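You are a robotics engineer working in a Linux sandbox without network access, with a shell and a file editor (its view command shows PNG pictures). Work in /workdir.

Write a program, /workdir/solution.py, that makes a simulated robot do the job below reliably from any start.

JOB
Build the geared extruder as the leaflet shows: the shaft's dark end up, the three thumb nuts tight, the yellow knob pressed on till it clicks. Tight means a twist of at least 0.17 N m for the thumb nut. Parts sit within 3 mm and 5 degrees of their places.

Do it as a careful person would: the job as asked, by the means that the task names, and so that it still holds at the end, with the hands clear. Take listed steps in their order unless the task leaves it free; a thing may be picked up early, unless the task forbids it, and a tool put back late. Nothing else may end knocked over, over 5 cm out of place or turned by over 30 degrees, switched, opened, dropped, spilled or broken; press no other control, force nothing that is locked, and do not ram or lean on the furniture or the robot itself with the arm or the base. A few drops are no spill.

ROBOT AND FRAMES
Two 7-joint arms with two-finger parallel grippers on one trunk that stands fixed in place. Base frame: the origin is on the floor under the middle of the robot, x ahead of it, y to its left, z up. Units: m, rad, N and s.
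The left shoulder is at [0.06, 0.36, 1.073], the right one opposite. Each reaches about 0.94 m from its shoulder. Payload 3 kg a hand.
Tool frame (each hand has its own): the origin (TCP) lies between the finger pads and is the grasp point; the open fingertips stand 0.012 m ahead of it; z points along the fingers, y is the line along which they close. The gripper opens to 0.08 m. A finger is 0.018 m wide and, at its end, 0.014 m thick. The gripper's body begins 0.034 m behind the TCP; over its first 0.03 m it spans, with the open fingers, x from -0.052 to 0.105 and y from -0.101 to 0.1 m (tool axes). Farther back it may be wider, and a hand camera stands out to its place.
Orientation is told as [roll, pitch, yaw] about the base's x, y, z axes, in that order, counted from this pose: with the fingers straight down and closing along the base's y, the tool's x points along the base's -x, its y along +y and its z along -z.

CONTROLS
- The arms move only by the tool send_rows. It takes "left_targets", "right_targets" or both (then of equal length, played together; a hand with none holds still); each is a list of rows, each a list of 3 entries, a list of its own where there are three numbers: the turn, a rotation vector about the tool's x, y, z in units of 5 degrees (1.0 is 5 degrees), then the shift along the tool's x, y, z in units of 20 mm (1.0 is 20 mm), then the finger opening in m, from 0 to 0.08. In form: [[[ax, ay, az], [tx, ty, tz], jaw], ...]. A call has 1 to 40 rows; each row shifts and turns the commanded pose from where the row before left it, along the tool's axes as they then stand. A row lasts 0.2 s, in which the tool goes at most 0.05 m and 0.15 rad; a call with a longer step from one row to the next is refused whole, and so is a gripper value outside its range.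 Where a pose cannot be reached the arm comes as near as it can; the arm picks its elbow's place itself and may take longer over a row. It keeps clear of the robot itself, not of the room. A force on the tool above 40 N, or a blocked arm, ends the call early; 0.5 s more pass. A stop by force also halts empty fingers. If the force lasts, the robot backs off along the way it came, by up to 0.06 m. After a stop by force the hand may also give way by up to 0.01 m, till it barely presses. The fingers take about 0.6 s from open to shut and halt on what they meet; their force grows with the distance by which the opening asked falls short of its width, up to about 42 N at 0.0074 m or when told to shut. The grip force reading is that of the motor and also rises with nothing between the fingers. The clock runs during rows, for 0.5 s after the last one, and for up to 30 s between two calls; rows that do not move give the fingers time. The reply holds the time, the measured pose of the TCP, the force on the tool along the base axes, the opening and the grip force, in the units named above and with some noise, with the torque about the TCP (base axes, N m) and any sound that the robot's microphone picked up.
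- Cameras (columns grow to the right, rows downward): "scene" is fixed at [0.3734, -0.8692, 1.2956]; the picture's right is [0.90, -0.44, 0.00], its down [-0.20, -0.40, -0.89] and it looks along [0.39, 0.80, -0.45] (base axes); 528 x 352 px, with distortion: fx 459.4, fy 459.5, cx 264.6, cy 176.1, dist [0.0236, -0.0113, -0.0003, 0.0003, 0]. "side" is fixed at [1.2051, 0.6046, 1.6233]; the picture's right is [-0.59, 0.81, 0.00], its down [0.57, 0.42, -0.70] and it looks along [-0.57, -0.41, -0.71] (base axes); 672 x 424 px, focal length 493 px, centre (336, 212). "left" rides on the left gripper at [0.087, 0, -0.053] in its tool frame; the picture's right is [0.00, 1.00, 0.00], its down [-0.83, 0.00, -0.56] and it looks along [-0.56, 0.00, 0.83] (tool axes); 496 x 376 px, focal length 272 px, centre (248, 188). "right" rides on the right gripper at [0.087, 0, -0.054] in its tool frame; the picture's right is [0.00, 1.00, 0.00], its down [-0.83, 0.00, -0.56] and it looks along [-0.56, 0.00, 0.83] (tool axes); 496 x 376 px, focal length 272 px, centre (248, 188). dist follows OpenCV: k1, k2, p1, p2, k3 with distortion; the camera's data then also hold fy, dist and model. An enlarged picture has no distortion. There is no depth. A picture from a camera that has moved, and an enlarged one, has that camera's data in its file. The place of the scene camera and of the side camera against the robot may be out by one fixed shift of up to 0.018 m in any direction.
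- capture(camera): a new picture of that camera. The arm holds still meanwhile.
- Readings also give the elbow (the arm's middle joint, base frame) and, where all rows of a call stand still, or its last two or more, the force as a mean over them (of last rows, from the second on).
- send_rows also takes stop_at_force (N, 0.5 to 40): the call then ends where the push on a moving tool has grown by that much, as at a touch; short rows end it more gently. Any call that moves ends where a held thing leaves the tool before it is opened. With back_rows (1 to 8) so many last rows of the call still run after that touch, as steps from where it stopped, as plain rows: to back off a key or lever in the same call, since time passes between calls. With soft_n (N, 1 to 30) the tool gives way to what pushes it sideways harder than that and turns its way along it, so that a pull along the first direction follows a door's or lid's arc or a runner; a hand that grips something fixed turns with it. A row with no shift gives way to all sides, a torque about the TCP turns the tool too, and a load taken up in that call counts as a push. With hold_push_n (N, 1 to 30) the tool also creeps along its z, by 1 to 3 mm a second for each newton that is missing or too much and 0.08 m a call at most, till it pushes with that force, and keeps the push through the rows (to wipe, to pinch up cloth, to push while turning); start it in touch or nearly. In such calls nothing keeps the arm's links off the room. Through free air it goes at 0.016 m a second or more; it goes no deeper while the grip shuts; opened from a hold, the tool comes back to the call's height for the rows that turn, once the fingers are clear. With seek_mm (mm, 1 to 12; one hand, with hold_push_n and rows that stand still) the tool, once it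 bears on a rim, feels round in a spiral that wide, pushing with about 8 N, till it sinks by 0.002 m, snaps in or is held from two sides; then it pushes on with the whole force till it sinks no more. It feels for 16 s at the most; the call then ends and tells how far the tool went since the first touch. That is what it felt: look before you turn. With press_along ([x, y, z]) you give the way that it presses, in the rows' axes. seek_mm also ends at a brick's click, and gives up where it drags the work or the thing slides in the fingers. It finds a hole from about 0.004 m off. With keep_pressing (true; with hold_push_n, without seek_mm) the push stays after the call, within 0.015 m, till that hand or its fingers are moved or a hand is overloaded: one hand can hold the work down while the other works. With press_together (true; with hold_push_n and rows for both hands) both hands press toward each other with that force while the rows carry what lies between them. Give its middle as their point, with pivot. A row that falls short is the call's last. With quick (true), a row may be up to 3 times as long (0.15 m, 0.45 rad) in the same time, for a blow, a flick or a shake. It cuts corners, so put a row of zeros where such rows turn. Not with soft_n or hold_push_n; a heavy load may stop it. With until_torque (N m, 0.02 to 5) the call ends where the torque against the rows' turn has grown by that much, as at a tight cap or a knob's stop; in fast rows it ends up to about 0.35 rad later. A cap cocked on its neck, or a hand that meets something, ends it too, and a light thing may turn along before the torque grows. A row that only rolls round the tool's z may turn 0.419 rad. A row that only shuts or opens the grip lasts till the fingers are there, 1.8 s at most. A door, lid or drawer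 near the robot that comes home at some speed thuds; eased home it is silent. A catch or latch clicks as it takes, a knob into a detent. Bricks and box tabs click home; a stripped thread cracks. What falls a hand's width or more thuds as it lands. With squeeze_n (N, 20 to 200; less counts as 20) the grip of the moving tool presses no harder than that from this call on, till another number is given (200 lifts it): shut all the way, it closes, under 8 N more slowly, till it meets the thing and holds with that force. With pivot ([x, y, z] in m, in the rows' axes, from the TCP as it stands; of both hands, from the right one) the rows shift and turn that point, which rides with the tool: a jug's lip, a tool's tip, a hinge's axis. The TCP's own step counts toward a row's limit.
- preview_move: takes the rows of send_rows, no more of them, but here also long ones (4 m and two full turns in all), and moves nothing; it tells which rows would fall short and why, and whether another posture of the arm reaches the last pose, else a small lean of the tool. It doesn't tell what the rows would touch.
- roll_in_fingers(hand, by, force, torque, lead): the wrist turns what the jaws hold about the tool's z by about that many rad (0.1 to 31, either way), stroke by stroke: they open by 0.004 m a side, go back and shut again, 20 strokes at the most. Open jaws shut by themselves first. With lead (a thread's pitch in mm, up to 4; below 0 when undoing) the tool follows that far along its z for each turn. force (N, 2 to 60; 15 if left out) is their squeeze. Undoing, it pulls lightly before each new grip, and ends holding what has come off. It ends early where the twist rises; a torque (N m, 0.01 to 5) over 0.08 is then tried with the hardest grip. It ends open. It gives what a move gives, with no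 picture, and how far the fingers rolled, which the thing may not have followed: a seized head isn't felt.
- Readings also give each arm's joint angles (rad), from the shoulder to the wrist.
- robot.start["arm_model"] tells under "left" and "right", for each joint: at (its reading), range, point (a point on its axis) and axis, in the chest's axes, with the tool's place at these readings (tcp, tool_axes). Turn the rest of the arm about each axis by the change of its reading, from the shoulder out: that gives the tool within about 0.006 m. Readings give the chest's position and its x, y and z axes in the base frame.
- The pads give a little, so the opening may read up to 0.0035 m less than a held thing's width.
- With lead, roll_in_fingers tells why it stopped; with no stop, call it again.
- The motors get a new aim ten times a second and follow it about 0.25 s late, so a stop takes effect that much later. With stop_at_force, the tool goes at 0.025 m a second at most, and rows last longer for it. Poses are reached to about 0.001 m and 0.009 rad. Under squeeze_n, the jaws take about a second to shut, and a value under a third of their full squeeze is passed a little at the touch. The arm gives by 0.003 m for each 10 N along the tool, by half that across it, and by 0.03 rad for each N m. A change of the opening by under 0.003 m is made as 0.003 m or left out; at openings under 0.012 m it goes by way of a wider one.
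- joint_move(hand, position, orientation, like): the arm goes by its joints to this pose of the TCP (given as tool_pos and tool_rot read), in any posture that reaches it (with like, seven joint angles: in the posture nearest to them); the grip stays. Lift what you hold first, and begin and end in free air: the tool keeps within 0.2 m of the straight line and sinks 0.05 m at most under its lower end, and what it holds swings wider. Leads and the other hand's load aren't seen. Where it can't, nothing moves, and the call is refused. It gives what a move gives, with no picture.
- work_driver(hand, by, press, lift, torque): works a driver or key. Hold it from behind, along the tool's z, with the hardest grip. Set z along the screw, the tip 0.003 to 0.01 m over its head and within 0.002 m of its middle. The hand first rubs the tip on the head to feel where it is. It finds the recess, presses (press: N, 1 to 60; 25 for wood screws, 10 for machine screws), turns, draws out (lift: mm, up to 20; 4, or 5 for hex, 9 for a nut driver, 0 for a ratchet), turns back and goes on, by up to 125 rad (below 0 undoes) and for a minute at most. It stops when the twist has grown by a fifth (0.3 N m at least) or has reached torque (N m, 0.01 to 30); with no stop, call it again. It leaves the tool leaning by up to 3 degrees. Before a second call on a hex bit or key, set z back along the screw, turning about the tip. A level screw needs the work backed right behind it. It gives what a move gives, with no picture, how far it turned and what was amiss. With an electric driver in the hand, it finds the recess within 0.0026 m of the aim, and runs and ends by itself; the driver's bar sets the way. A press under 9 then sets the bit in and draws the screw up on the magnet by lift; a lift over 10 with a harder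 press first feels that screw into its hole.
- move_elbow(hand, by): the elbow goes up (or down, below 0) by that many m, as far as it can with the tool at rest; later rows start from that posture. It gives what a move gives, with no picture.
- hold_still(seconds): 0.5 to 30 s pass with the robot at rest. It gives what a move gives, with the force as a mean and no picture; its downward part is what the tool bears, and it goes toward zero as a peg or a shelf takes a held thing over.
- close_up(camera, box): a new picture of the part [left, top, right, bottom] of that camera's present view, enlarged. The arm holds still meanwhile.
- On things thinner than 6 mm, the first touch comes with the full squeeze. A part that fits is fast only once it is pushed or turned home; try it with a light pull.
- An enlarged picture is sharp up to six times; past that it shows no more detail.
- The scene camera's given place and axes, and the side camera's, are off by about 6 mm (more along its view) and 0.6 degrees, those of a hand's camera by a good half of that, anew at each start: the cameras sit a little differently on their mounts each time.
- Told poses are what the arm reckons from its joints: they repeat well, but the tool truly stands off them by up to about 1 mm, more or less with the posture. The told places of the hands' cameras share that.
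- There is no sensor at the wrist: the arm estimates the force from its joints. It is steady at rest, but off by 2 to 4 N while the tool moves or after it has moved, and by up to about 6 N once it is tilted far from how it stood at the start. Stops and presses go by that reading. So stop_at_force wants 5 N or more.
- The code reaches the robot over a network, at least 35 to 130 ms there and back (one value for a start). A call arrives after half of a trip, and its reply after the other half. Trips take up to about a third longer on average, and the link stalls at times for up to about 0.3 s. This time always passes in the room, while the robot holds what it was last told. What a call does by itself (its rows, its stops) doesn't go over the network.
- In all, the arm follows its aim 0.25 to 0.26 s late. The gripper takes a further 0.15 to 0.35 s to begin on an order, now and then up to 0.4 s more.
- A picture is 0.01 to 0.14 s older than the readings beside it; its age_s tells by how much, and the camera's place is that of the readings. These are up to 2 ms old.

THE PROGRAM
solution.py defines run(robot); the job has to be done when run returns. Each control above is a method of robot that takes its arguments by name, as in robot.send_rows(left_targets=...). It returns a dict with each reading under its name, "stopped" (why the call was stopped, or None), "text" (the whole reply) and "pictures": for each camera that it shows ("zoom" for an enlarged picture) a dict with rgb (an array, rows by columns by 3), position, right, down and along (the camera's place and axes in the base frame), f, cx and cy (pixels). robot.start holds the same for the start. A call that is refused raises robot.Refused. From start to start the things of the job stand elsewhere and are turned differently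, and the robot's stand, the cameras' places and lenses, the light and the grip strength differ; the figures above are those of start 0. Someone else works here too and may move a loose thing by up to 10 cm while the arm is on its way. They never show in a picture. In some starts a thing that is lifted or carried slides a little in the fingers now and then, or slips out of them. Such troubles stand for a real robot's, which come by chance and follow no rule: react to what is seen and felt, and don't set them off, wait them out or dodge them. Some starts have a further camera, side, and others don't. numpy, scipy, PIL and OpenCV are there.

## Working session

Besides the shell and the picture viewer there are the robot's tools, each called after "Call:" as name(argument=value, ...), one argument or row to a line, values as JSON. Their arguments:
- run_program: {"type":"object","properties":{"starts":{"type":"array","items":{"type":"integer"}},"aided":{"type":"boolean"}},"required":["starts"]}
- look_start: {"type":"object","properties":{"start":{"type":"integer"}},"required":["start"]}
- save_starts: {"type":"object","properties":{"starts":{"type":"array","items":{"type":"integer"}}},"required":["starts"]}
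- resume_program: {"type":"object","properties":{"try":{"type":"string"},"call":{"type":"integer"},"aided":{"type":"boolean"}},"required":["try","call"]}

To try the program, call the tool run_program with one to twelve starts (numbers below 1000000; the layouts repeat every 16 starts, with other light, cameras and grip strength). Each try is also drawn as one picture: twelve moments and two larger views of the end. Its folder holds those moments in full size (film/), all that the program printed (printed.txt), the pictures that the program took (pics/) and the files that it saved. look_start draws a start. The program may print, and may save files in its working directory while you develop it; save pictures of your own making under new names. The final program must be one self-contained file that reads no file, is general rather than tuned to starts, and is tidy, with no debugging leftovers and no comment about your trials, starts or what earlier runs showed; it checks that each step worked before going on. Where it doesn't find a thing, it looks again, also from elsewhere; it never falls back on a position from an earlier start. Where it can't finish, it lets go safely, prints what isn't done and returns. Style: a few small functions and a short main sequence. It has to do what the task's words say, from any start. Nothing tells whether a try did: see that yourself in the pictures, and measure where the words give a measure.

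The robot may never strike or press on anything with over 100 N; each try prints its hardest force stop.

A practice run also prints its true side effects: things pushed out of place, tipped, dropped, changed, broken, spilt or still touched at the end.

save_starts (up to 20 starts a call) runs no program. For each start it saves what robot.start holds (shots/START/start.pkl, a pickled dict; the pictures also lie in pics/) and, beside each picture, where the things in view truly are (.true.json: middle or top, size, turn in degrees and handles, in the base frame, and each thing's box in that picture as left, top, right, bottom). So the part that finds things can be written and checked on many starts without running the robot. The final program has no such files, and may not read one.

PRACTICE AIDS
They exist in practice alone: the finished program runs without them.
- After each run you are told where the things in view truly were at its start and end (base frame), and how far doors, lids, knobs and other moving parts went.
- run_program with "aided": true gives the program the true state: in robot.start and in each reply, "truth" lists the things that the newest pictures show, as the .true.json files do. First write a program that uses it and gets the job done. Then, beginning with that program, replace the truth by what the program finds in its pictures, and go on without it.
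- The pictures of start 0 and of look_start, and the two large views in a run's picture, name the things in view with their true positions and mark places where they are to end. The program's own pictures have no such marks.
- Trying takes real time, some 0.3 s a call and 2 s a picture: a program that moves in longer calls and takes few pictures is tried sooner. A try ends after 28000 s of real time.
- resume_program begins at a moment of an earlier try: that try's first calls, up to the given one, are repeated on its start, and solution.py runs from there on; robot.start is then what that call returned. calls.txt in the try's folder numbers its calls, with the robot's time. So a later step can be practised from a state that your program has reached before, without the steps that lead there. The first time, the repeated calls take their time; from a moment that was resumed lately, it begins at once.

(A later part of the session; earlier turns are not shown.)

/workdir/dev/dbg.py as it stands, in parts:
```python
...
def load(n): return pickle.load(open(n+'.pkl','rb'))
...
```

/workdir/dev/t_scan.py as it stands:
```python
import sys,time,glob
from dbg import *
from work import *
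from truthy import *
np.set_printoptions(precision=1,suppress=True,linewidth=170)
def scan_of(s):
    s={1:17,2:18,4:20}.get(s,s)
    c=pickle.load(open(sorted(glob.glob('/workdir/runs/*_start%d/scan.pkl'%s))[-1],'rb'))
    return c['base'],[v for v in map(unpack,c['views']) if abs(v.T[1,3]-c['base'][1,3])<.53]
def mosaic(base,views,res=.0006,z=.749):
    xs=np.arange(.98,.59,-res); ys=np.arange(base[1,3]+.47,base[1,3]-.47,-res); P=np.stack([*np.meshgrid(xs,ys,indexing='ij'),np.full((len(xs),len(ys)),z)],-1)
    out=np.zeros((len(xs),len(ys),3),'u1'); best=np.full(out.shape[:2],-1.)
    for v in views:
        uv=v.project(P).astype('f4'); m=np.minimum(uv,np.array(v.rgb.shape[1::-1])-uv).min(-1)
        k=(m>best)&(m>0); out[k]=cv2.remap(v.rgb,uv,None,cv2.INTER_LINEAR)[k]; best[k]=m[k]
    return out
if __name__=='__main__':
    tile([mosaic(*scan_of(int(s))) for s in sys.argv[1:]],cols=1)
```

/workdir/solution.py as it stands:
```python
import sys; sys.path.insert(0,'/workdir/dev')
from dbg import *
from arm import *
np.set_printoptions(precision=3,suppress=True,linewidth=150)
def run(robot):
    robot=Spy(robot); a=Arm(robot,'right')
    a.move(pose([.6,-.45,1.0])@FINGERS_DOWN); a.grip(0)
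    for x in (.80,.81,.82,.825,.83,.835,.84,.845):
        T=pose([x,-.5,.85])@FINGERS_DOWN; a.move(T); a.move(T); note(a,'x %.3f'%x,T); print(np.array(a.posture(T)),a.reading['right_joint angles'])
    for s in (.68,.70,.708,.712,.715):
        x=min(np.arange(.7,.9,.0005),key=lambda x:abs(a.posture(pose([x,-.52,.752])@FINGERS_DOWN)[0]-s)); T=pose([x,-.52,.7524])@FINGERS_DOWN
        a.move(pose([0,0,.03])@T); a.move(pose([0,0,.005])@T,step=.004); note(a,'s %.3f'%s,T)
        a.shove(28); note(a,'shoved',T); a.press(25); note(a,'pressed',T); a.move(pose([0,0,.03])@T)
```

```bash
cd /workdir/dev; cat t_plan.py t_surv.py t_insp.py t_hand.py; ls ../runs | tail -30; ./lg 031_start48 | head -150
```

```text
import sys,time
from dbg import *
from work import *
from truthy import *
np.set_printoptions(precision=1,suppress=True,linewidth=170)
REST={NUT:90,PINION:106,KNOB:57,SPACER:90}
def world(s):
    b=Bench(Robot(s)); K={k.name:k for k in KINDS}; L=layout(s)
    cover=[t for t in L if t['name']=='bearing cover'][0]; b.base=Thing(BASE,pose([.795,cover['centre'][1]+.209,.798],-np.pi/2*Z))
    for n,T,_,_ in pickle.load(open('/tmp/ref%d.pkl'%s,'rb')):
        k=K[n]; t=min((t for t in L if NAMES[t['name']] is k),key=lambda t:norm(t['centre']-T[:3,3])); tilt=t['tilt']
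        if tilt==0 or (tilt==180 and k.reversible): T=pose(turn=heading_of(T)*Z)
        elif len(k.spins)>1:
            h=np.arctan2(T[1,2],T[0,2]); T=pose(turn=h*Z)@pose(turn=np.radians(tilt)*Y)@pose(turn=-np.radians(k.grips[0].heading)*Z)
        T=k.resting(T); T=pose(np.array(t['centre'])*(1,1,0)+max(.74,t['centre'][2]-apply(T,k.shape.middle)[2])*Z)@T; b.things.append(Thing(k,T))
    return b
if __name__=='__main__':
  only=sys.argv[1].split(',')
  for s in map(int,sys.argv[2:]):
    b=world(s); print('layout',s,b.base.T[:3,3]*1e3)
    for seat in STEPS:
        thing=min((t for t in b.things if t.kind is seat.kind and not t.seated), key=lambda t: norm(t.middle - b.base.middle))
        for _ in range(4 if 'all' in only or thing.kind.name.split()[-1] in only or ('odd' in only and tilt_of(thing.T)>.05) else 0):
            try: plan,direct=choose_plan(b,thing,seat)
            except Trouble as e: print(thing.kind.name,'NO PLAN',np.degrees(tilt_of(thing.T))); break
            tell('plan',plan,direct,b,thing); thing.T=plan.goal
            if direct: break
            k=thing.kind; h=np.arctan2(thing.T[1,2],thing.T[0,2]); spot=np.r_[thing.middle[:2],.74]
            if tilt_of(thing.T)>.9 and k in REST: thing.T=pose(spot,h*Z)@k.resting(pose(turn=np.radians(REST[k])*Y)@pose(turn=-np.radians(k.grips[0].heading)*Z))
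            elif tilt_of(thing.T)<.7: thing.T=pose(spot)@k.resting(pose(turn=heading_of(thing.T)*Z))
        thing.T=seat_pose(b,seat); thing.seated=True
        if 'all' in only or 'push' in only:
            for o in seat.presses:
                try: plan_push(b,thing,seat,o)
                except Trouble as e: print(e)
            if seat.kind is NUT: arm,g,st,sp=widest_stroke(b,thing,seat); print('   strokes',arm.name,'span %.0f'%np.degrees(sp),'pitch %.0f'%np.degrees(np.pi-tilt_of(g.tool)),g.tool[:3,3]/MM,'g %.1f'%g.cost)
from t_scan import *
import sight
def scan_in(run):
    c=pickle.load(open(sorted(glob.glob('/workdir/runs/%s/v*scan.pkl'%run))[0],'rb')); return c['base'],[unpack(v) for v in c['views']]
if __name__=='__main__':
  only=sys.argv[1].split(',')
  for run in sys.argv[2:]:
    s=int(run.split('start')[1]); base,views=scan_in(run); t0=time.time(); b=Bench(Robot(s)); b.base=Thing(BASE,base); log=[]; L=layout(s)
    if only!=['all']:
        for t in L:
            k,T=rough(t)
            if k is not BASE and k.name.split()[-1] not in only and b.missing(k) and all(norm(x.middle-t['centre'])>.005 for x in b.things): b.things.append(Thing(k,T))
    def inspect(b,t):
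        d=min(norm(x['centre']-t.middle) for x in L if NAMES[x['name']] is t.kind)
        log.append(t.kind.name.split()[-1][:4]+('%.0f'%(d/MM) if d<.011 else '!')); return d<.011
    sight.inspect=inspect; sight.scan=lambda b:views; sight.keep_views=lambda *a:0
    survey(b); print(s,' '.join(log),'MISSING',[k.name for k in KINDS if b.missing(k)],'%.0fs'%(time.time()-t0),flush=True)
from t_scan import *
import sight,collections
K={k.name:k for k in KINDS}
def cases(pat,names):
    for f in sorted(glob.glob('/workdir/runs/%s/v*.pkl'%pat)):
        n=f[:-4].split('_')[-1]
        if n=='scan' or (n not in names and 'all' not in names): continue
        c=pickle.load(open(f,'rb')); s=int(f.split('start')[1].split('/')[0]); kind=K[c['kind']]
        b=Bench(Robot(s)); b.base=Thing(BASE,pickle.load(open(os.path.dirname(f)+'/ck_0.pkl','rb'))['base']); thing=Thing(kind,c['T'])
        t=min((t for t in layout(s) if NAMES[t['name']] is kind),key=lambda t:norm(t['centre']-thing.middle))
        if (inv(b.base.T)@pose(thing.middle))[1,3]>.15: continue
        yield s,f.split('/')[-1][:4],b,thing,[unpack(v) for v in c['views']],t if norm(t['centre']-thing.middle)<.011 else None
if __name__=='__main__':
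    R=collections.defaultdict(list); C=collections.defaultdict(list); ims=[]; W=collections.Counter()
    for s,name,b,thing,views,t in cases(sys.argv[1],sys.argv[2].split(',')):
        kind=thing.kind; t0=time.time(); f=examine(b,thing,views); W[kind.name]+=time.time()-t0; tilt=np.degrees(tilt_of(f.T))
        if t:
            err=abs(tilt-t['tilt']); err=min(err,abs(180-tilt-t['tilt'])) if kind.reversible else err
            R[kind.name].append('%.2f'%f.score+('(%d %s t%.0f/%d)'%(s,name,tilt,t['tilt']) if err>2.5 else ''))
            C[kind.name].append(np.vstack([v.colours(kind.shape,f.T) for v in views]).mean(0)@np.array([[1,0,0],[-1,1,1],[0,-1,0]]))
        else: R[kind.name].append('!%.2f'%f.score)
        if (t and (err>2.5 or f.score<.6)) or (not t and f.score>.6): ims.append(np.hstack([crop(v,kind.shape,f.T,'%d %s %.2f'%(s,name,f.score),size=170) for v in views[:2]]))
    np.set_printoptions(precision=2)
    for k in R: print(k,'%.0fs'%(W[k]/len(R[k])),' '.join(sorted(R[k])),'\n    tint',np.min(C[k],0),np.max(C[k],0))
    if ims: tile(ims,cols=4)
import re,glob,json,os
from dbg import *
from work import *
np.set_printoptions(precision=2,suppress=True,linewidth=170)
def vec(s): return np.array([float(v) for v in s.split()])
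def view_of(run,call,ck,hand,width):
    c=json.load(open('%s/pics/%03d_zoom.json'%(run,call))); c['rgb']=np.array(Image.open('%s/pics/%03d_zoom.png'%(run,call)).convert('RGB'))
    k=['left','right'].index(hand); v=View(c,camera_pose(c)@ck['trims'][k]); v.tool=camera_pose(c)@inv(ck['mounts'][k]); v.blockers=[(fingers(width),v.tool)]; return v
def in_hands(pattern='/workdir/runs/031_*'):
    out=[]
    for run in sorted(glob.glob(pattern)):
        ck=pickle.load(open(run+'/ck_0.pkl','rb')); L=open(run+'/log.txt').read().splitlines()
        zooms=sorted(int(os.path.basename(f)[:3]) for f in glob.glob(run+'/pics/*_zoom.png'))
        shots=[int(l.split()[0]) for l in open(run+'/calls.txt') if 'close_up' in l]; assert len(shots)==len(zooms)
        for i,l in enumerate(L):
            m=re.match(r'(.*) (direct|staging) (left|right) .*lean (\d+)>(\d+)',l)
            if m: name,hand,lean=m[1],m[3],int(m[5])
            if 'lifted' in l and i+2<len(L) and 'in hand' in L[i+2]:
                call=int(re.search(r' c(\d+) ',l)[1]); w=float(re.search(r' w ([\d.]+)',l)[1]); z=zooms[sum(c<=call for c in shots)]
                m=re.search(r'moved \[(.*?)\] turned \[(.*?)\] at \[(.*?)\]',L[i+1]); moved,at=vec(m[1])*MM,vec(m[3])*MM
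                out.append(dict(run=run[-2:],name=name,view=view_of(run,z,ck,hand,w),expected=at-moved,lean=lean,call=z))
    return out
if __name__=='__main__':
    H=in_hands(); print(len(H)); pickle.dump([{**h,'view':dict(pack(h['view']),width=h['view'].blockers)} for h in H],open('/tmp/hands.pkl','wb'))
    hs=[h for h in H if h['name']==sys.argv[1]]; print([(h['run'],h['lean']) for h in hs])
    tile([np.ascontiguousarray(np.clip(h['view'].rgb*1.4,0,255).astype('u1')[::-1,::-1]) for h in hs[::max(1,len(hs)//9)][:9]])
028_start7
028_start9
029_start10
029_start14
029_start15
029_start17
029_start18
029_start20
029_start8
030_start32
030_start33
030_start35
030_start37
030_start38
030_start45
030_start46
030_start47
031_start48
031_start49
031_start50
031_start51
031_start53
031_start54
031_start55
031_start56
031_start58
031_start59
031_start61
031_start63
032_start8
== checkpoint 0 call 145 t 293
 costs [8.2, 7.2, 2.6]
bearing direct left cost 8.2 g 5.1 tilt 0>0 lean 29>29 w22 tcp [ 1.5 0. 18.8] z -2.0 closing 113 call 145 cpu 176
 f028_bearing score 0.65 moved [ 0.2 -0.05 -0.54] tilt 0.6
 lifted [-0.1 0.1 19.9] [-0.2 -0.1 0.1] F [-0.1, -0.5, 1.3] w 0.0206 c152 t320 
 f029_bearing score 0.61 moved [ 0.09 -1.05 -0.19] tilt 0.1
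 in hand [-0.78 -0.32 0.65] [-0.18 -0.12 -0.03]
 slid [ 0.3 -0.9 0.6] [ 0.3 -0. 0.1] F [0.6, -1.9, 3.3] w 0.0206 c156 t328 
 f032_bearing score 0.71 moved [0.31 0.13 4.29] tilt 0.5
 seated at [-0.13 0.31 4.29]
 push right cost 0.4 pitch 0 tcp [ 0.01 -42. 13.4 ]
 pushed [ 0.9 -0.3 -2.5] [ 0.2 -3.6 -0.3] F [0.7, 0.2, 3.5] w 0.08 c166 t349 
 f035_bearing score 0.86 moved [0.36 0.09 0.55] tilt 1.0
 seated at [-0.09 0.35 0.56]
== checkpoint 1 call 170 t 353
shaft direct left cost 1.5 g 0.9 tilt 0>0 lean 16>16 w8 tcp [-3.4 0. 51.4] z -6.0 closing 142 call 170 cpu 177
 f036_shaft score 0.87 moved [-0.1 0.23 -0.35] tilt 0.1
 lifted [-0.2 0.1 20. ] [0. 0.2 0.1] F [2.0, -2.2, 1.2] w 0.0076 c177 t367 
 f037_shaft score 0.74 moved [-0.43 -0.37 -0.07] tilt 0.3
 in hand [ 0.13 -0.56 0.04] [ 0.17 -0.07 -0.02]
 slid [-0.5 0.4 1.2] [-0.2 0. -0.4] F [0.3, -0.8, 0.1] w 0.0076 c181 t377 
 f040_shaft score 0.81 moved [ 0.34 0.23 -0.77] tilt 1.1
 seated at [-0.23 0.34 -0.77]
== checkpoint 2 call 186 t 383
large gear direct left cost 3.7 g 2.7 tilt 7>0 lean 9>16 w20 tcp [-1.6 0. 25.1] z 1.0 closing 8 call 186 cpu 178
 f041_gear score 0.71 moved [0.1 1.29 0.73] tilt 7.4
 lifted [-0.2 -0.1 20. ] [ 0. -0. 0.1] F [0.9, -1.9, 1.0] w 0.0184 c192 t396 
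 f042_gear score 0.69 moved [1.06 0.51 0.26] tilt 0.5
 in hand [ 1.15 -0.37 0.05] [ 0.16 0.61 -0.1 ]
 f044_shaft score 0.53 moved [ 0. -0.01 -0. ] tilt 1.3
 slid [0.5 0.2 1.7] [-0. -0.2 -0. ] F [1.3, -0.2, 3.3] w 0.0184 c196 t406 
 f046_gear score 0.81 moved [0.84 0.11 1.52] tilt 0.4
 seated at [-0.11 0.84 1.53]
== checkpoint 3 call 201 t 412
pinion direct left cost 2.5 g 1.4 tilt 0>0 lean 8>8 w14 tcp [-1.7 0. 24.5] z 1.0 closing 120 call 201 cpu 180
 f047_pinion score 0.65 moved [-0.06 0.4 -0.07] tilt 0.7
 lifted [-0.4 -0.3 20.1] [ 0.1 0.1 -0.1] F [-0.9, -1.2, -1.6] w 0.0123 c207 t423 
 f048_pinion score 0.59 moved [-0.12 -0.69 -0.74] tilt 1.3
 in hand [-0.43 -0.44 0.81] [ 0.17 -1.01 0.09]
 slid [ 0.4 0. -0.3] [ 0.1 -0.1 0.2] F [0.3, -1.8, 2.3] w 0.0123 c211 t433 
 f051_pinion score 0.73 moved [0.12 0.15 0.15] tilt 0.1
 seated at [-0.15 0.11 0.15]
== checkpoint 4 call 216 t 440
brass roller direct left cost 2.6 g 1.2 tilt 0>0 lean 12>12 w14 tcp [-2.6 0. 16.7] z 20.0 closing 172 call 216 cpu 182
 f052_roller score 0.61 moved [ 0.2 -0.16 -0.63] tilt 1.0
 lifted [ 0. 0.4 20.6] [-0.3 -0. 0.2] F [0.5, -1.1, 0.8] w 0.0124 c222 t452 
 f053_roller score 0.66 moved [ 1.43 -0.44 -0.75] tilt 0.3
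 in hand [-1.28 -0.25 1.05] [-0.07 -0.02 0.03]
 f055_shaft score 0.84 moved [ 0.01 -0. -0.02] tilt 1.0
 slid [-0.2 0.9 -0.7] [ 0.2 0. -0. ] F [0.2, 0.5, 0.9] w 0.0124 c226 t461 
 f057_roller score 0.72 moved [ 0.11 0.46 -0.15] tilt 1.3
 seated at [-0.46 0.11 -0.15]
== checkpoint 5 call 231 t 467
nylon sleeve direct left cost 3.1 g 1.2 tilt 0>0 lean 16>16 w14 tcp [-3.4 0. 12.9] z 31.0 closing 143 call 231 cpu 184
 f058_sleeve score 0.54 moved [ 0.09 1.04 -0.16] tilt 1.1
 lifted [-0.1 0. 18.9] [-0.2 0. -0.2] F [-0.6, -0.4, 0.3] w 0.0126 c237 t479 
 f059_sleeve score 0.77 moved [ 0.74 -1.02 -0.48] tilt 0.4
 in hand [-1.03 -0.36 0.8 ] [ 0.17 -0.25 -0.05]
 f061_shaft score 0.87 moved [-0. -0.02 -0.01] tilt 1.1
 slid [ 1.1 0.2 -0.5] [-0. -0.2 0.2] F [0.9, -1.0, 1.3] w 0.0126 c241 t487 
 f063_sleeve score 0.68 moved [ 0.4 0.41 -0.31] tilt 1.4
 seated at [-0.41 0.4 -0.31]
== checkpoint 6 call 246 t 493
long spacer direct right cost 1.9 g 0.8 tilt 0>0 lean 22>22 w14 tcp [-2.1 0. 26.5] z 0.0 closing -128 call 246 cpu 184
 f064_spacer score 0.70 moved [ 0. 1.14 -0.23] tilt 0.2
 lifted [-0. -0.4 20.5] [-0.2 0.3 -0.2] F [-0.9, 1.0, -0.1] w 0.0137 c253 t508 
 f065_spacer score 0.68 moved [-0.81 -0.82 0.9 ] tilt 1.6
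 in hand [ 0.73 0.14 -1.26] [ 0.53 1.17 -0.21]
 slid [-0.3 -0.4 1.2] [-0. 0.2 0.1] F [-0.3, 0.9, 5.2] w 0.0137 c257 t518 
 f068_spacer score 0.70 moved [-0.04 0.61 0.52] tilt 0.4
 seated at [-0.61 -0.04 0.53]
== checkpoint 7 call 262 t 524
 costs [None, 1.8, 2.8]
idler bridge staging left cost 2.8 g 2.6 tilt 0>0 lean 0>0 w14 tcp [ 0. 28. 42.] z -58.1 closing 60 call 262 cpu 188
 f069_bridge score 0.03 moved [-0.01 -2.04 -0.05] tilt 0.4
The idler bridge: it is not where it was.
 [call 271 says: left hand out of reach, approached as far as the arm can: row 4 (row 4: the arm is stretched; short by 0.009 m and 0.0 rad)]
 v070_bridge score 0.00 like 0.00 weight -8 at [815.7 93.5 761.3] tilt 99.1 low 3.1
 v072_bridge score 0.77 like 0.00 weight 303 at [815.4 151.6 768.3] tilt 0.0 low 10.0
 costs [None, 1.8, 2.0]
idler bridge staging left cost 2.0 g 1.1 tilt 0>0 lean 4>4 w70 tcp [-0.9 0. 31.6] z -58.0 closing -120 call 306 cpu 219
 f073_bridge score 0.71 moved [ 0.25 -0.1 -1.16] tilt 0.0
 lifted [ 0.2 -0.2 19. ] [ 0.1 0.2 -0.1] F [0.0, -1.7, 1.4] w 0.0694 c312 t624 
idler bridge direct right cost 1.9 g 1.0 tilt 0>0 lean 12>12 w70 tcp [ 0.1 -0. 37.6] z 0.0 closing -90 call 316 cpu 219
 f074_bridge score 0.67 moved [-0.07 -0.91 -0.39] tilt 0.1
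 lifted [-0.1 0. 20.1] [0.1 0. 0.2] F [-0.7, 0.3, -2.4] w 0.0693 c323 t650 
 f075_bridge score 0.73 moved [-0.37 -0.12 -0.29] tilt 2.6
 in hand [0.18 0.37 0.26] [0.34 2.07 2.52]
 slid [-0. 0.4 0.7] [-0.1 0.2 -0. ] F [-0.6, 1.4, 2.4] w 0.0691 c327 t660 
 f078_bridge score 0.66 moved [-0.02 -0.01 0.16] tilt 0.3
 seated at [ 0.01 -0.02 0.16]
== checkpoint 8 call 332 t 666
 costs [None, 9.7, 2.7]
bearing staging left cost 2.7 g 2.0 tilt 0>0 lean 0>0 w22 tcp [ 0. 0. 15.2] z -57.4 closing -165 call 332 cpu 230
 f079_bearing score 0.64 moved [ 0.33 0.08 -0.23] tilt 0.1
 lifted [ 0.6 -0.2 19.6] [ 0.1 -0.1 -0. ] F [-0.8, -0.5, 1.4] w 0.021 c339 t692 
 costs [9.6, 9.7, 3.1]
bearing direct right cost 9.6 g 4.4 tilt 0>0 lean 8>8 w22 tcp [ 5.8 0. 17.1] z 25.9 closing 142 call 343 cpu 241
 f080_bearing score 0.63 moved [ 0.13 -0.71 -0.07] tilt 0.0
 lifted [ 0.5 0.2 20.1] [ 0.1 -0.1 -0.1] F [-1.9, 0.6, -0.5] w 0.0208 c350 t727 
 f081_bearing score 0.66 moved [ 1.48 -1.07 -1.05] tilt 0.0
 in hand [-1.66 0.06 1.3 ] [-0.06 0.09 0.03]
 slid [ 0.6 -0.6 0.4] [-0. 0.1 0. ] F [-2.5, -0.4, 5.6] w 0.0208 c354 t735 
 f084_bearing score 0.76 moved [-0.13 0. 7.79] tilt 1.2
 seated at [ 0. -0.1 7.79]
 push right cost 0.5 pitch 0 tcp [ 30.57 -40.54 40.3 ]
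 pushed [ 2. 0.9 -2. ] [ 0.9 -3.1 -0.4] F [-1.7, 1.0, 2.2] w 0.0798 c363 t753 
 push right cost 2.4 pitch 5 tcp [ 51.08 -16.63 38.36]
 pushed [ 1. 0.5 -0.4] [ 2.1 -1.9 -0. ] F [0.4, 0.3, 2.9] w 0.0798 c368 t766 
 f088_bearing score 0.80 moved [ 0.41 -0.52 1.45] tilt 3.7
 seated at [0.52 0.41 1.45]
 push right cost 0.5 pitch 0 tcp [ 19.74 -42. 40.3 ]
 pushed [ 1.5 0.1 -1.6] [ 0.1 -2.7 -0.1] F [-0.8, -0.7, 0.3] w 0.0798 c376 t780 
 push right cost 2.3 pitch 5 tcp [ 51.05 -16.63 38.36]
 pushed [ 0.8 1.6 -1.1] [ 2.7 -2.1 0. ] F [-0.2, 1.0, 4.5] w 0.08 c381 t792 
 f092_bearing score 0.79 moved [-0.36 0.06 0.72] tilt 4.3
 seated at [-0.05 -0.36 0.72]
== checkpoint 9 call 385 t 796
cover direct right cost 4.5 g 3.5 tilt 0>0 lean 4>4 w18 tcp [ 20.7 -24.2 15. ] z 36.6 closing -139 call 385 cpu 244
 f093_cover score 0.90 moved [ 0.21 0.43 -0.1 ] tilt 0.2
 lifted [-0.9 -0.4 20.3] [-0.1 0.3 0. ] F [-1.1, -1.3, -0.6] w 0.0171 c391 t807 
 f094_cover score 0.82 moved [-0.67 -0.35 0.53] tilt 0.8
 in hand [ 0.7 0.17 -0.57] [0.35 0.22 0.04]
 slid [ 0. -0.2 1. ] [-0.3 -0. -0.2] F [-1.5, 0.5, 3.8] w 0.0171 c395 t815 
 f097_cover score 0.80 moved [ 0.25 0.23 -0.14] tilt 0.3
 seated at [-0.23 0.25 -0.14]
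== checkpoint 10 call 400 t 821
 costs [7.1, 6.8, 2.7]
bearing direct left cost 7.1 g 4.9 tilt 0>0 lean 16>16 w22 tcp [-4.1 0. 18. ] z 43.6 closing -15 call 400 cpu 254
 f098_bearing score 0.67 moved [ 0.29 0.4 -0.58] tilt 0.3
 lifted [ 0.4 0.2 19.4] [-0. 0. -0.3] F [-0.3, 0.1, 0.4] w 0.0204 c407 t845 
 f099_bearing score 0.68 moved [-0.92 1.29 -0.99] tilt 1.3
 in hand [-1.46 -0.99 0.62] [-0.23 -0.98 -0.07]
 f101_shaft score 0.54 moved [-0.02 0.02 0.01] tilt 0.6
 slid [ 0.2 0.1 -0.9] [0.1 0.1 0.1] F [-0.2, 0.7, 1.8] w 0.0204 c411 t851 
 shoved [ 3.5 -7.4 9.2] [ 0.4 -0.3 -105. ] F [-1.1, -2.0, 3.4] w 0.0204 c412 t854 
 f103_bearing score 0.73 moved [ 0.07 1.26 13.18] tilt 8.7
 seated at [-1.27 0.05 13.18]
 push right cost 2.2 pitch 0 tcp [-13.4 -32.34 59. ]
 pushed [4.1 0.4 8.3] [-0.1 -3.3 -0.1] F [-2.2, 0.5, 2.0] w 0.08 c422 t876 
 f106_bearing score 0.50 moved [ 0.37 0.04 12.63] tilt 10.7
 seated at [-0.04 0.26 12.63]
 push right cost 2.5 pitch 0 tcp [-13.39 -32.4 59. ]
 pushed [5.7 1. 6.6] [-0.3 -4.8 -0.2] F [0.2, 0.5, 2.3] w 0.08 c430 t890 
 f109_bearing score 0.68 moved [-0.15 0.62 12.09] tilt 11.4
 seated at [-0.61 -0.27 12.09]
The bearing: it stands 12 mm proud.
 [call 440 says: right hand out of reach, approached as far as the arm can: row 4 (row 4: the arm is stretched; short by 0.036 m and 0.0 rad)]
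 v110_bearing score 0.69 like 0.00 weight 38 at [795.7 -14.8 853.8] tilt 7.0 low 109.0
bearing direct right cost 6.8 g 5.0 tilt 7>1 lean 15>22 w22 tcp [ 2.9 0. 18.5] z 43.6 closing -112 call 443 cpu 260
```

View /workdir/start0/pics/000_side.png

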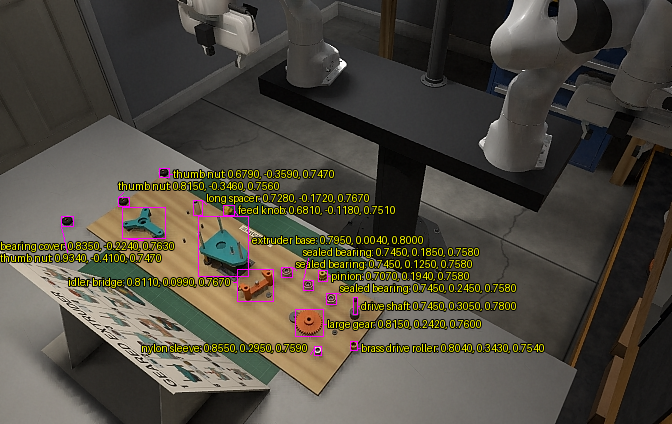

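```bash
cd /workdir/dev; for s in 50 51 53; do echo "=== $s"; ./lg 031_start$s "checkpoint 8 " | grep -v "in hand\|lifted\|costs" | head -48; done
```

```text
=== 50
== checkpoint 8 call 334 t 609
bearing staging left cost 2.6 g 2.0 tilt 0>0 lean 0>0 w22 tcp [ 0. 0. 15.2] z -58.0 closing 105 call 334 cpu 145
 f085_bearing score 0.65 moved [ 0.16 -0.17 -0.13] tilt 0.3
bearing direct right cost 5.2 g 3.4 tilt 0>0 lean 0>0 w22 tcp [-5. 0. 16.] z 25.9 closing -135 call 345 cpu 149
 f086_bearing score 0.62 moved [-0.22 0.07 -0.26] tilt 0.1
 f087_bearing score 0.59 moved [ 1.05 1.08 -1.06] tilt 0.3
 slid [0.3 0.2 0.3] [ 0.2 -0.1 -0.1] F [-1.7, 0.1, -0.7] w 0.0208 c356 t671 
 f090_bearing score 0.77 moved [-0.1 -0.16 7.76] tilt 0.6
 seated at [ 0.16 -0.1 7.76]
 push right cost 0.5 pitch 0 tcp [-19.1 -16.07 40.3 ]
 pushed [ 0.8 0.1 -1.8] [-2.3 -1.9 0.5] F [-1.9, -1.3, 2.2] w 0.0799 c365 t688 
 push right cost 1.0 pitch 0 tcp [-14.1 -9.04 37.8 ]
 pushed [0.5 0.4 0. ] [-1.8 -1.2 -0.2] F [-2.7, 0.1, 0.2] w 0.0799 c370 t699 
 f094_bearing score 0.71 moved [ 0.36 -0.03 1.2 ] tilt 3.7
 seated at [0.03 0.36 1.2 ]
 push right cost 0.5 pitch 0 tcp [ 30.58 -40.56 40.3 ]
 pushed [ 0.9 0.3 -2.5] [ 1. -3.5 0.1] F [-1.3, 0.4, 2.7] w 0.0795 c378 t714 
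 push right cost 1.1 pitch 0 tcp [-14.11 -9.06 37.8 ]
 pushed [ 0.2 -0.2 -1. ] [-2.6 -1.6 -0.3] F [-1.9, -0.5, 2.7] w 0.0799 c383 t726 
 f098_bearing score 0.72 moved [0.35 0. 0.75] tilt 3.5
 seated at [-0. 0.35 0.75]
== checkpoint 9 call 387 t 730
cover direct right cost 2.1 g 1.5 tilt 0>0 lean 8>8 w18 tcp [-29.3 -0. 11.5] z 36.6 closing -90 call 387 cpu 152
 f099_cover score 0.86 moved [ 0.18 -0.4 -0.39] tilt 0.1
 f100_cover score 0.81 moved [-0.27 -0.02 -0.02] tilt 0.1
 slid [ 0.1 -0.2 0.6] [ 0.2 0.1 -0.1] F [-0.9, 2.0, 1.8] w 0.0172 c397 t751 
 f103_cover score 0.84 moved [ 0.01 0.12 -0.09] tilt 0.1
 seated at [-0.12 0.01 -0.09]
== checkpoint 10 call 402 t 757
bearing staging left cost 2.6 g 2.0 tilt 0>0 lean 0>0 w22 tcp [ 0. 0. 15.2] z -57.2 closing 105 call 402 cpu 160
 f104_bearing score 0.66 moved [ 0.11 -0.48 -0.37] tilt 0.1
bearing direct right cost 4.6 g 2.6 tilt 0>0 lean 0>0 w22 tcp [ 0. 0. 16.] z 43.6 closing -98 call 413 cpu 163
 f105_bearing score 0.63 moved [-0.52 -0.42 0.05] tilt 0.1
 f106_bearing score 0.57 moved [ 0.39 1.68 -1.31] tilt 0.1
 f108_shaft score 0.71 moved [0. 0.01 0.01] tilt 0.5
 slid [-0.3 -0.3 -0.4] [-0.1 -0. -0. ] F [-0.8, 1.1, -0.6] w 0.0205 c424 t815 
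 shoved [-0.4 -3.3 7.1] [ -1.1 0.2 172.5] F [-1.4, 1.5, -0.3] w 0.0205 c425 t818 
 f110_bearing score 0.67 moved [-0.15 -0.06 10.57] tilt 4.7
 seated at [ 0.08 -0.14 10.57]
 push right cost 2.7 pitch 0 tcp [30.32 17.51 59. ]
 pushed [-1.2 3.2 7.4] [2.2 0.7 0.2] F [-3.8, 0.3, 4.2] w 0.0799 c434 t834 
 f113_bearing score 0.67 moved [-0.74 0.99 10.09] tilt 8.1
 seated at [-0.96 -0.72 10.09]
 push right cost 2.7 pitch 0 tcp [30.33 17.51 59. ]
 pushed [0.1 0.9 7.2] [2.3 0.3 0.3] F [-1.2, -1.9, 1.8] w 0.0799 c442 t848 
 f116_bearing score 0.67 moved [ 0.83 -0.2 9.27] tilt 5.2
 seated at [0.26 0.93 9.26]
The bearing: it stands 9 mm proud.
=== 51
== checkpoint 8 call 275 t 490
bearing direct left cost 5.0 g 2.9 tilt 0>0 lean 4>4 w22 tcp [ 4.1 0. 15.8] z 25.9 closing 135 call 275 cpu 145
 f074_bearing score 0.59 moved [ 0.68 -0.05 -0.22] tilt 0.3
 f075_bearing score 0.62 moved [ 1.55 -0.53 -0.89] tilt 0.2
 slid [-0.6 -0.8 0.4] [ 0.1 0.1 -0.1] F [0.3, -0.9, 1.1] w 0.0205 c286 t518 
 f078_bearing score 0.43 moved [-0.15 -0.3 -0.1 ] tilt 1.4
 seated at [ 0.29 -0.16 -0.1 ]
== checkpoint 9 call 291 t 523
cover direct right cost 5.7 g 4.4 tilt 0>0 lean 16>16 w18 tcp [ 19.1 -22.3 18.1] z 36.6 closing -139 call 291 cpu 147
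 f079_cover score 0.92 moved [ 0.27 -0.14 -0.22] tilt 0.1
 f080_cover score 0.88 moved [ 0.48 0.54 -0.21] tilt 0.2
 slid [-0.3 -0.1 -0. ] [ 0.2 -0.1 0.1] F [-0.2, 1.7, 1.7] w 0.0165 c302 t546 
 f083_cover score 0.89 moved [-0.07 0.17 0.04] tilt 0.2
 seated at [-0.17 -0.06 0.04]
== checkpoint 10 call 307 t 552
bearing direct left cost 4.9 g 2.6 tilt 0>0 lean 0>0 w22 tcp [ 0. 0. 16.] z 43.6 closing 120 call 307 cpu 152
 f084_bearing score 0.64 moved [ 0.27 0.16 -0.15] tilt 0.4
 f085_bearing score 0.63 moved [ 1.67 -0.86 -1.14] tilt 0.1
 f087_shaft score 0.67 moved [-0. 0.01 -0.01] tilt 0.1
 slid [ 0.3 0.2 -0.4] [-0.2 -0. -0.1] F [0.4, -0.7, 0.6] w 0.0205 c318 t578 
 shoved [-1. 0.7 3.1] [-0.1 -0.4 30.1] F [-0.5, -1.8, 2.0] w 0.0205 c319 t581 
 f089_bearing score 0.77 moved [0.23 0.37 5.68] tilt 1.7
 seated at [-0.34 0.28 5.68]
 push left cost 1.9 pitch 1 tcp [-34.67 -4.52 59. ]
 pushed [ 1.9 -1.3 3.9] [-2.6 -1.5 -0.4] F [0.0, -0.5, 3.0] w 0.0799 c328 t597 
 f092_bearing score 0.80 moved [0.18 0.59 5.59] tilt 4.4
 seated at [-0.61 0.16 5.59]
 push left cost 2.3 pitch 0 tcp [-34.74 -4.6 59. ]
 pushed [ 2.1 -1.4 2.4] [-3.2 -1.8 -0.3] F [-0.8, -1.0, 4.5] w 0.0799 c336 t610 
 f095_bearing score 0.76 moved [0.05 0.89 4.7 ] tilt 3.8
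 seated at [-0.93 0.01 4.69]
The bearing: it stands 5 mm proud.
 [call 346 says: left hand out of reach, approached as far as the arm can: row 4 (row 4: the arm is stretched; short by 0.008 m and 0.0 rad)]
 v096_bearing score 0.37 like 0.00 weight 1 at [794.1 84.7 846.4] tilt 6.1 low 101.8
 [call 378 says: left hand out of reach, approached as far as the arm can: row 4 (row 4: the arm is stretched; short by 0.02 m and 0.0 rad)]
 v098_bearing score 0.00 like 0.00 weight -0 at [840. 69.8 773.7] tilt 75.0 low 22.5
 [call 384 says: left hand out of reach, approached as far as the arm can: row 4 (row 4: the arm is stretched; short by 0.031 m and 0.0 rad)]
 v099_bearing score 0.00 like 0.00 weight -0 at [848.6 72.4 764. ] tilt 90.0 low 13.0
The bearing: it is not in sight.
 [call 416 says: left hand out of reach, approached as far as the arm can: row 4 (row 4: the arm is stretched; short by 0.019 m and 0.0 rad)]
 v101_bearing score 0.00 like 0.00 weight -0 at [836. 70.1 777. ] tilt 75.0 low 25.8
 [call 422 says: left hand out of reach, approached as far as the arm can: row 4 (row 4: the arm is stretched; short by 0.031 m and 0.0 rad)]
 v102_bearing score 0.01 like 0.00 weight -0 at [836.5 61.1 772.7] tilt 92.1 low 21.8
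 [call 428 says: left hand out of reach, approached as far as the arm can: row 4 (row 4: the arm is stretched; short by 0.006 m and 0.0 rad)]
 v103_bearing score 0.00 like 0.00 weight -0 at [862.6 108.5 780.4] tilt 45.0 low 30.8
The bearing: it is not in sight.
FAILED Traceback (most recent call last):
 File "/workdir/dev/dbg.py", line 121, in drive
=== 53
```

```bash
cd /workdir/dev; for s in 55 58; do echo "=== $s"; ./lg 031_start$s | grep -v "in hand\|lifted\|costs" | head -22; done; grep -c feel ../runs/031_*/log.txt; ./lg 031_start56 | grep -B3 -A3 feel | head -40
```

```text
=== 55
== checkpoint 0 call 144 t 222
bearing direct left cost 8.1 g 5.1 tilt 0>0 lean 29>29 w22 tcp [ 1.5 0. 18.8] z -2.0 closing 112 call 144 cpu 74
 f028_bearing score 0.64 moved [ 0.9 -0.67 -0.23] tilt 0.6
 f029_bearing score 0.59 moved [-0.4 1.63 0.62] tilt 1.1
 slid [ 0.6 -0. 1.8] [ 0.1 -0. -0. ] F [-2.6, 0.9, 4.6] w 0.0204 c154 t257 
 feel [ 0.5 -0.1 1.1] [ 0. -0.1 0.1] F [-4.4, 1.3, 9.2] w 0.0204 c155 t258 
 feel [ 0.6 -0.1 1.1] [ 0. -0.1 0.1] F [-3.3, 1.1, 6.3] w 0.0204 c156 t259 
 feel [ 0.4 -0.1 1.1] [-0.1 -0.2 0. ] F [1.2, 0.2, 5.7] w 0.0204 c157 t260 
 feel [ 0.2 -0.5 1. ] [-0. 0.3 0.1] F [-5.6, 1.8, 5.0] w 0.0202 c158 t262 
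 feel [ 0.3 -0.7 1. ] [ 0.2 -0. 0. ] F [-3.0, -1.2, 4.7] w 0.0202 c159 t263 
 feel [-0.8 0.6 0.8] [-0.2 -0.4 -0.1] F [2.5, -3.7, 5.0] w 0.0202 c160 t265 
 feel [-1.1 1.4 0.7] [-0. 0.3 -0.1] F [0.4, -1.2, 6.4] w 0.0204 c161 t266 
 f031_bearing score 0.42 moved [ 0.02 -1.25 1.81] tilt 3.9
 f032_base score 0.14 moved [-1.91 4.31 -0.08] tilt 0.3
The bearing: the base is not where it was.
The bearing: stopped in row 13 (left hand): the force on the tool passed its limit at 46 N (the readings are from after the stop); the commanded pose is now the measured 
The bearing: stopped in row 12 (left hand): the force on the tool passed its limit at 67 N (the readings are from after the stop); the commanded pose is now the measured 
FAILED Traceback (most recent call last):
 File "/workdir/dev/dbg.py", line 121, in drive
 W.mount(b,W.STEPS[k],tries); checkpoint(b,robot,k+1); print('wall',time.strftime('%X'))
 ~~~~~~~^^^^^^^^^^^^^^^^^^^^
 File "/workdir/dev/work.py", line 416, in mount
=== 58
== checkpoint 0 call 143 t 288
bearing direct right cost 7.1 g 4.9 tilt 0>0 lean 16>16 w22 tcp [ 4.1 0. 18. ] z -2.0 closing -158 call 143 cpu 173
 f028_bearing score 0.65 moved [ 1.52 0.53 -0.27] tilt 0.4
 f029_bearing score 0.68 moved [-1.22 -0.77 1.08] tilt 0.3
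 slid [0.7 0.4 2.4] [ 0.2 -0. 0.1] F [-0.8, -1.4, 0.7] w 0.02 c153 t320 
 feel [ 0.2 0.1 -0.3] [-0.2 -0.2 -0.1] F [-2.2, -3.3, 9.3] w 0.02 c154 t321 
 feel [ 0.2 0. -0.4] [ 0.1 0. -0.1] F [-3.2, -2.7, 6.9] w 0.02 c155 t322 
 feel [-0.2 -0.1 -0.7] [ 0.1 -0.1 -0. ] F [3.8, -0.5, 5.2] w 0.02 c156 t324 
 feel [-0.4 -0.2 -0.8] [-0. 0.1 0. ] F [-2.6, -0.5, 6.1] w 0.02 c157 t325 
 feel [ 0.2 0.1 -0.6] [-0.2 0.3 -0.1] F [-5.4, -2.8, 5.9] w 0.02 c158 t326 
 feel [ 0.6 0.6 -0.6] [-0.3 -0. -0.1] F [2.9, -1.8, 4.5] w 0.02 c159 t328 
 feel [-0.5 0.9 -1.1] [ 0.6 -0.3 0.3] F [6.1, 1.6, 5.3] w 0.02 c160 t329 
 f031_bearing score 0.60 moved [-1.27 -0.68 0.56] tilt 2.2
 f032_base score 0.12 moved [-5.06 0.7 -0.14] tilt 0.7
The bearing: the base is not where it was.
 v033_bearing score 0.70 like 0.00 weight 16 at [644.4 46. 743.6] tilt 12.8 low -2.0
bearing direct right cost 6.3 g 3.4 tilt 13>0 lean 13>0 w22 tcp [-5. 0. 16.] z -2.0 closing -158 call 178 cpu 179
 f034_bearing score 0.29 moved [1.92 0.23 0.03] tilt 12.5
The bearing: it is not where it was.
 v035_bearing score 0.79 like 0.00 weight 23 at [644.7 46. 743.3] tilt 0.0 low -0.2
bearing direct right cost 5.5 g 2.6 tilt 0>0 lean 0>0 w22 tcp [ 0. 0. 16.] z -2.0 closing -90 call 190 cpu 185
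 f036_bearing score 0.63 moved [ 0.81 0.24 -0.14] tilt 0.3
../runs/031_start48/log.txt:11
../runs/031_start49/log.txt:21
../runs/031_start50/log.txt:31
../runs/031_start51/log.txt:1
../runs/031_start53/log.txt:43
../runs/031_start54/log.txt:39
../runs/031_start55/log.txt:7
../runs/031_start56/log.txt:21
../runs/031_start58/log.txt:7
../runs/031_start59/log.txt:1
../runs/031_start61/log.txt:28
../runs/031_start63/log.txt:7
 f034_shaft score 0.78 moved [0.51 0.45 0.34] tilt 0.4
 in hand [-0.28 0.67 -0.23] [-0.24 -0.2 0.13]
 slid [ 0.3 -0.4 7.4] [-0.1 -0.2 -0. ] F [2.0, 0.3, -0.7] w 0.0076 c170 t316 
 feel [-0.1 0. -0.1] [-0.1 -0.1 0. ] F [0.3, 1.5, 9.3] w 0.0076 c171 t318 
 feel [ 0.3 -0.1 -0.1] [-0.1 0.2 0. ] F [-1.8, 1.0, 6.3] w 0.0076 c172 t319 
 feel [ 0. 0.1 -0.2] [-0.1 -0.1 0.1] F [2.3, 0.2, 4.5] w 0.0076 c173 t320 
 feel [ 0.1 -0.4 -0.2] [0.3 0.1 0. ] F [-1.0, 2.2, 7.0] w 0.0076 c174 t322 
 feel [ 1. -0.8 -0.3] [-0.1 0.2 -0.1] F [-0.8, -1.1, 5.1] w 0.0076 c175 t323 
 feel [-0.4 0.8 -0.5] [-0.3 -0.8 -0. ] F [5.0, -3.6, 6.0] w 0.0073 c176 t324 
 feel [-1.2 0.7 -0.6] [0.4 0.3 0. ] F [2.9, 1.7, 6.3] w 0.0073 c177 t326 
 f036_shaft score 0.79 moved [ 1.19 -0.83 0.01] tilt 0.4
 in hand [-1.29 0.06 0.68] [-0.01 -0.5 -0. ]
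 slid [ 0. -0.3 6.8] [-0.2 -0.2 0. ] F [0.6, -1.3, -0.2] w 0.0073 c183 t338 
 feel [-0.1 0.1 -0.1] [-0.1 -0.1 -0. ] F [-1.2, 0.0, 9.5] w 0.0073 c184 t339 
 feel [ 0.3 0. -0.2] [-0.1 0.3 -0.1] F [-2.5, -0.4, 6.1] w 0.0073 c185 t340 
 feel [-0.1 0. -0.2] [ 0.1 -0.5 0. ] F [0.6, -0.6, 5.5] w 0.0073 c186 t342 
 feel [ 0.3 -0.5 -0.2] [ 0.4 0.1 -0. ] F [-1.4, 1.4, 7.3] w 0.0073 c187 t343 
 feel [ 1.1 -0.1 -0.1] [-0.4 0.3 -0. ] F [-0.4, -2.5, 5.2] w 0.0073 c188 t344 
 feel [-0.4 1.2 -0.5] [-0.3 -0.4 -0.1] F [4.9, -4.9, 5.2] w 0.0073 c189 t346 
 feel [-1.1 0.9 -0.4] [ 0.6 -0.1 0. ] F [3.3, 1.2, 5.9] w 0.0073 c190 t347 
 f038_shaft score 0.80 moved [ 1.06 -0.7 0.01] tilt 0.4
 in hand [-1.13 0.08 0.59] [-0.05 -0.67 0.02]
 slid [ 0.5 -0.9 6.3] [-0.3 -0.1 0.1] F [1.6, 0.9, -1.1] w 0.0073 c196 t359 
 feel [ 0.4 -0.2 -0.1] [-0. -0.2 0.1] F [-2.1, 3.7, 9.1] w 0.0073 c197 t360 
 feel [ 0.9 0.1 -0.2] [-0.2 0. -0.6] F [0.1, 1.1, 6.0] w 0.0073 c198 t361 
 feel [ 0. 0.4 -0.3] [-0.2 -0.2 0.3] F [4.7, 1.2, 5.3] w 0.0073 c199 t363 
 feel [ 0.1 -0.4 -0.3] [0.5 0.3 0.1] F [-0.2, 4.6, 7.3] w 0.0073 c200 t364 
 feel [ 0.4 -0.1 -0.5] [-0.2 -0.2 0.1] F [2.1, -0.7, 3.7] w 0.0073 c201 t366 
 feel [ 0.4 1.1 -0.6] [-0.2 -0.1 -0.1] F [4.8, -1.2, 4.9] w 0.0073 c202 t367 
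 feel [-1.3 1.5 -0.9] [ 0.2 -0.1 0.1] F [4.3, 3.4, 6.6] w 0.0073 c203 t368 
The shaft: it does not slide on.
 v040_shaft score 0.00 like 0.00 weight -3 at [ 643. -125.7 771.2] tilt 180.0 low 0.2
 v042_shaft score 0.36 like 0.00 weight 1 at [878.5 247.8 748.4] tilt 89.9 low 4.5
```

```bash
cd /workdir/runs/031_start48; ls | grep -v "^[fv][0-9]\|^ck_"; cat printed.txt | head -20; grep -h "seated at" -B1 ../031_*/log.txt | grep -A1 gear | grep seated | head -12; python3 - <<E
import json,glob
for f in glob.glob('/workdir/shots/3/pics/*side*.true.json'):
    for t in json.load(open(f))['things']: print(t['name'],t['centre'],t.get('size'),t.get('tilt'))
E
```

```text
calls.txt
film
film.png
log.txt
pics
printed.txt
solution.py
   seated at [-0.11  0.84  1.53]
   seated at [ 0.13 -0.63  1.46]
   seated at [-0.2  -0.52  1.32]
   seated at [ 0.3  -0.11  1.01]
sealed bearing [0.745, 0.225, 0.758] [0.022, 0.022, 0.007] 0
sealed bearing [0.745, 0.285, 0.758] [0.022, 0.022, 0.007] 0
sealed bearing [0.745, 0.345, 0.758] [0.022, 0.022, 0.007] 0
drive shaft [0.745, 0.405, 0.78] [0.008, 0.008, 0.062] 0
large gear [0.841, 0.268, 0.757] [0.055, 0.055, 0.016] 0
pinion [0.81, 0.207, 0.758] [0.019, 0.019, 0.018] 0
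brass drive roller [0.693, 0.402, 0.754] [0.014, 0.014, 0.011] 0
nylon sleeve [0.855, 0.395, 0.759] [0.014, 0.014, 0.008] 0
idler bridge [0.687, -0.023, 0.756] [0.028, 0.08, 0.037] 49
long spacer [0.704, 0.08, 0.767] [0.014, 0.014, 0.037] 0
bearing cover [0.835, -0.124, 0.763] [0.103, 0.074, 0.009] 0
thumb nut [0.676, -0.302, 0.747] [0.024, 0.023, 0.014] 0
thumb nut [0.743, -0.292, 0.747] [0.024, 0.023, 0.014] 180
thumb nut [0.862, -0.247, 0.756] [0.024, 0.023, 0.014] 0
feed knob [0.709, -0.121, 0.757] [0.026, 0.026, 0.017] 0
extruder base [0.795, 0.104, 0.8] [0.106, 0.076, 0.102] 0
```

```bash
cd /workdir/runs; grep -rh "heard" --include=*.txt . | sed 's/.*heard/heard/' | cut -c1-120 | sort | uniq -c | sort -rn | head; ./../dev/lg 031_start59 | grep -A8 "^large gear" | head -24; grep -l snap -r --include=*.txt . | head
```

```text
      1 heard: snap]
      1 heard: snap
large gear direct left cost 5.3 g 2.8 tilt 0>0 lean 29>29 w20 tcp [ 1.5 0. 24.2] z 1.0 closing 111 call 185 cpu 181
 f041_gear score 0.63 moved [-0.67 1.34 0.37] tilt 0.2
 lifted [-0.4 0.1 19.8] [ 0.1 0.3 -0.1] F [-1.1, -0.5, -4.1] w 0.0178 c191 t387 
The large gear: stopped in row 11 (left hand): the held thing left the tool; the commanded pose is now the measured one.
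 [call 198 says: left hand out of reach, approached as far as the arm can: row 4 (row 4: the arm is stretched; short by 0.012 m and 0.0 rad)]
 v042_gear score 0.00 like 0.00 weight -14 at [839.6 97.9 758.9] tilt 135.6 low -0.4
The large gear: it is not in sight.
The large gear: it is not in sight.
FAILED Traceback (most recent call last):
./027_start10/log.txt
```

```bash
cd /workdir/runs; grep -B6 -A6 "heard" 027_start10/log.txt | cut -c1-220; cat 027_start10/solution.py | head -70
```

```text
   lifted   [ 0.2  0.1 19.9] [ 0.1 -0.2 -0.1] F [0.2, 2.1, -1.2] w 0.0248 c317 t590 
    f002_knob score 0.65 moved [ 0.02 -0.24  0.16] turned [-0.4  0.1 -0.4] at [795.3 -65.9 873. ] tilt 0.3
   in hand [-0.13 -0.21 -0.14] tool [ 0.82 -0.27 20.68]
    f003_base score 0.59 moved [-0.57  0.06 -0.21] turned [ 0.1 -0.2  1.8] at [795.1 -65.7 797.4] tilt 0.4
== checkpoint 14 call 320 t 594
   down     [ 0.8 -0.3  2.9] [0.  0.1 0.3] F [-0.8, 1.3, 5.4] w 0.0248 c321 t598 
    [call 322 says: heard: snap]
    [call 322 stopped: stopped in row 14 (right hand): force]
   shoved   [ 1.  -0.1 -0.5] [ 0.4 -0.5  0.2] F [-0.2, 1.3, 4.1] w 0.0248 c322 t602 
time_s: 601.5
left_tool_pos: [0.5019, 0.4503, 1.0211]
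left_tool_rot: [-0.002, 0.002, 0.021]
left_force: [0.3, -0.9, -0.3]
--
right_grasp_force: 34.1
right_joint angles: [0.264, 0.972, 0.206, 1.148, -0.311, 0.92, 0.894]
right_elbow: [0.352, -0.264, 1.1839]
right joints allow a turn about the tool's z of: [1.396, -4.712]
chest position: [-0.0001, 0.0001, 1.0731]
chest axes: [[1.0, 0.0, 0.0001], [0.0, 1.0, 0.0], [-0.0001, 0.0, 1.0]]
heard: snap
stopped in row 14 (right hand): the force on the tool changed by as much as was asked; the commanded pose now lies on the row's line, as far along as the tool got
    f004_base score 0.59 moved [0.3  0.04 0.01] turned [-0.1  0.1  0.1] at [795.4 -65.7 797.4] tilt 0.3
    f005_knob score 0.63 moved [-0.28 -0.19  1.8 ] turned [-1.2  0.  -0.4] at [795.  -66.1 845.8] tilt 0.9
   seated at [ 0.18 -0.31 -0.59]
import sys,time; sys.path.insert(0,'/workdir/dev')
from dbg import *
from work import *
np.set_printoptions(precision=2,suppress=True,linewidth=190)
def run(robot):
    sys.stdout=open('log.txt','w',buffering=1)
    print(time.strftime('%X'))
    robot,b=restore(robot,'/workdir/runs/024_start10/ck_13.pkl')
    held,goal,axis,first,span,g=pickle.load(open('/workdir/runs/024_start10/hold15.pkl','rb'))
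    arm=b.arms[1]; name='right'; arm.jaw=0.
    thing=[t for t in b.things if t.kind is NUT and t.seated][0]
    tz=lambda: arm.tool[:3,2]@np.array(arm.reading[name+'_wrist_torque'])
    send=lambda rows,**o: arm.call('send_rows',**{name+'_targets':rows},**o)['stopped']
    def look():
        v=b.view(arm,thing.extent(.008)); T,sc=b.measure(thing,[v],(.001,.001,.001,.01,.01,.2),reach=(0,0,.003)); thing.T=T
        print('   nut at',(T-goal)[:3,3]/MM,'phase %.1f'%(np.degrees(np.arctan2(T[1,0],T[0,0]))%30),[t for t in arm.reading.get('truth',[]) if 0]); return T
    arm.grip(.032)
    arm.move(raised(arm.aim,.04))
    seat=STEPS[14]
    thing = min((t for t in b.things if t.kind is seat.kind and not t.seated), key=lambda t: norm(t.middle - b.base.middle))
    plan,direct=choose_plan(b,thing,seat); G=plan.grasp.tool
    print(direct,plan.arm.name,plan.cost,'pitch %.0f' % np.degrees(np.arctan2(G[2, 0], -G[2, 2])), 'tcp', G[:3, 3] / MM)
    held=pick(b,thing,plan); arm=plan.arm
    local=inv(b.base.T)@plan.goal
    b.travel(arm, raised(plan.goal, HOVER * MM - local[2, 3]) @ inv(held), apply(held, thing.kind.cloud))
    held = check_hold(b, arm, thing, held); look_at_base(b,arm)
    goal=raised(b.base.T@local,46.6*MM-local[2,3]); tool=goal@inv(held)
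    thing.T=goal; thing.seated=True
    checkpoint(b,robot,14)
    glide(arm,tool,(0,4*MM,9*MM),force=6); note(arm,'down',tool)
    arm.shove(27); note(arm,'shoved',tool); print(arm.reading['text'])
    release(arm,plan.grasp.width); height_off(b,arm,thing,seat)
```

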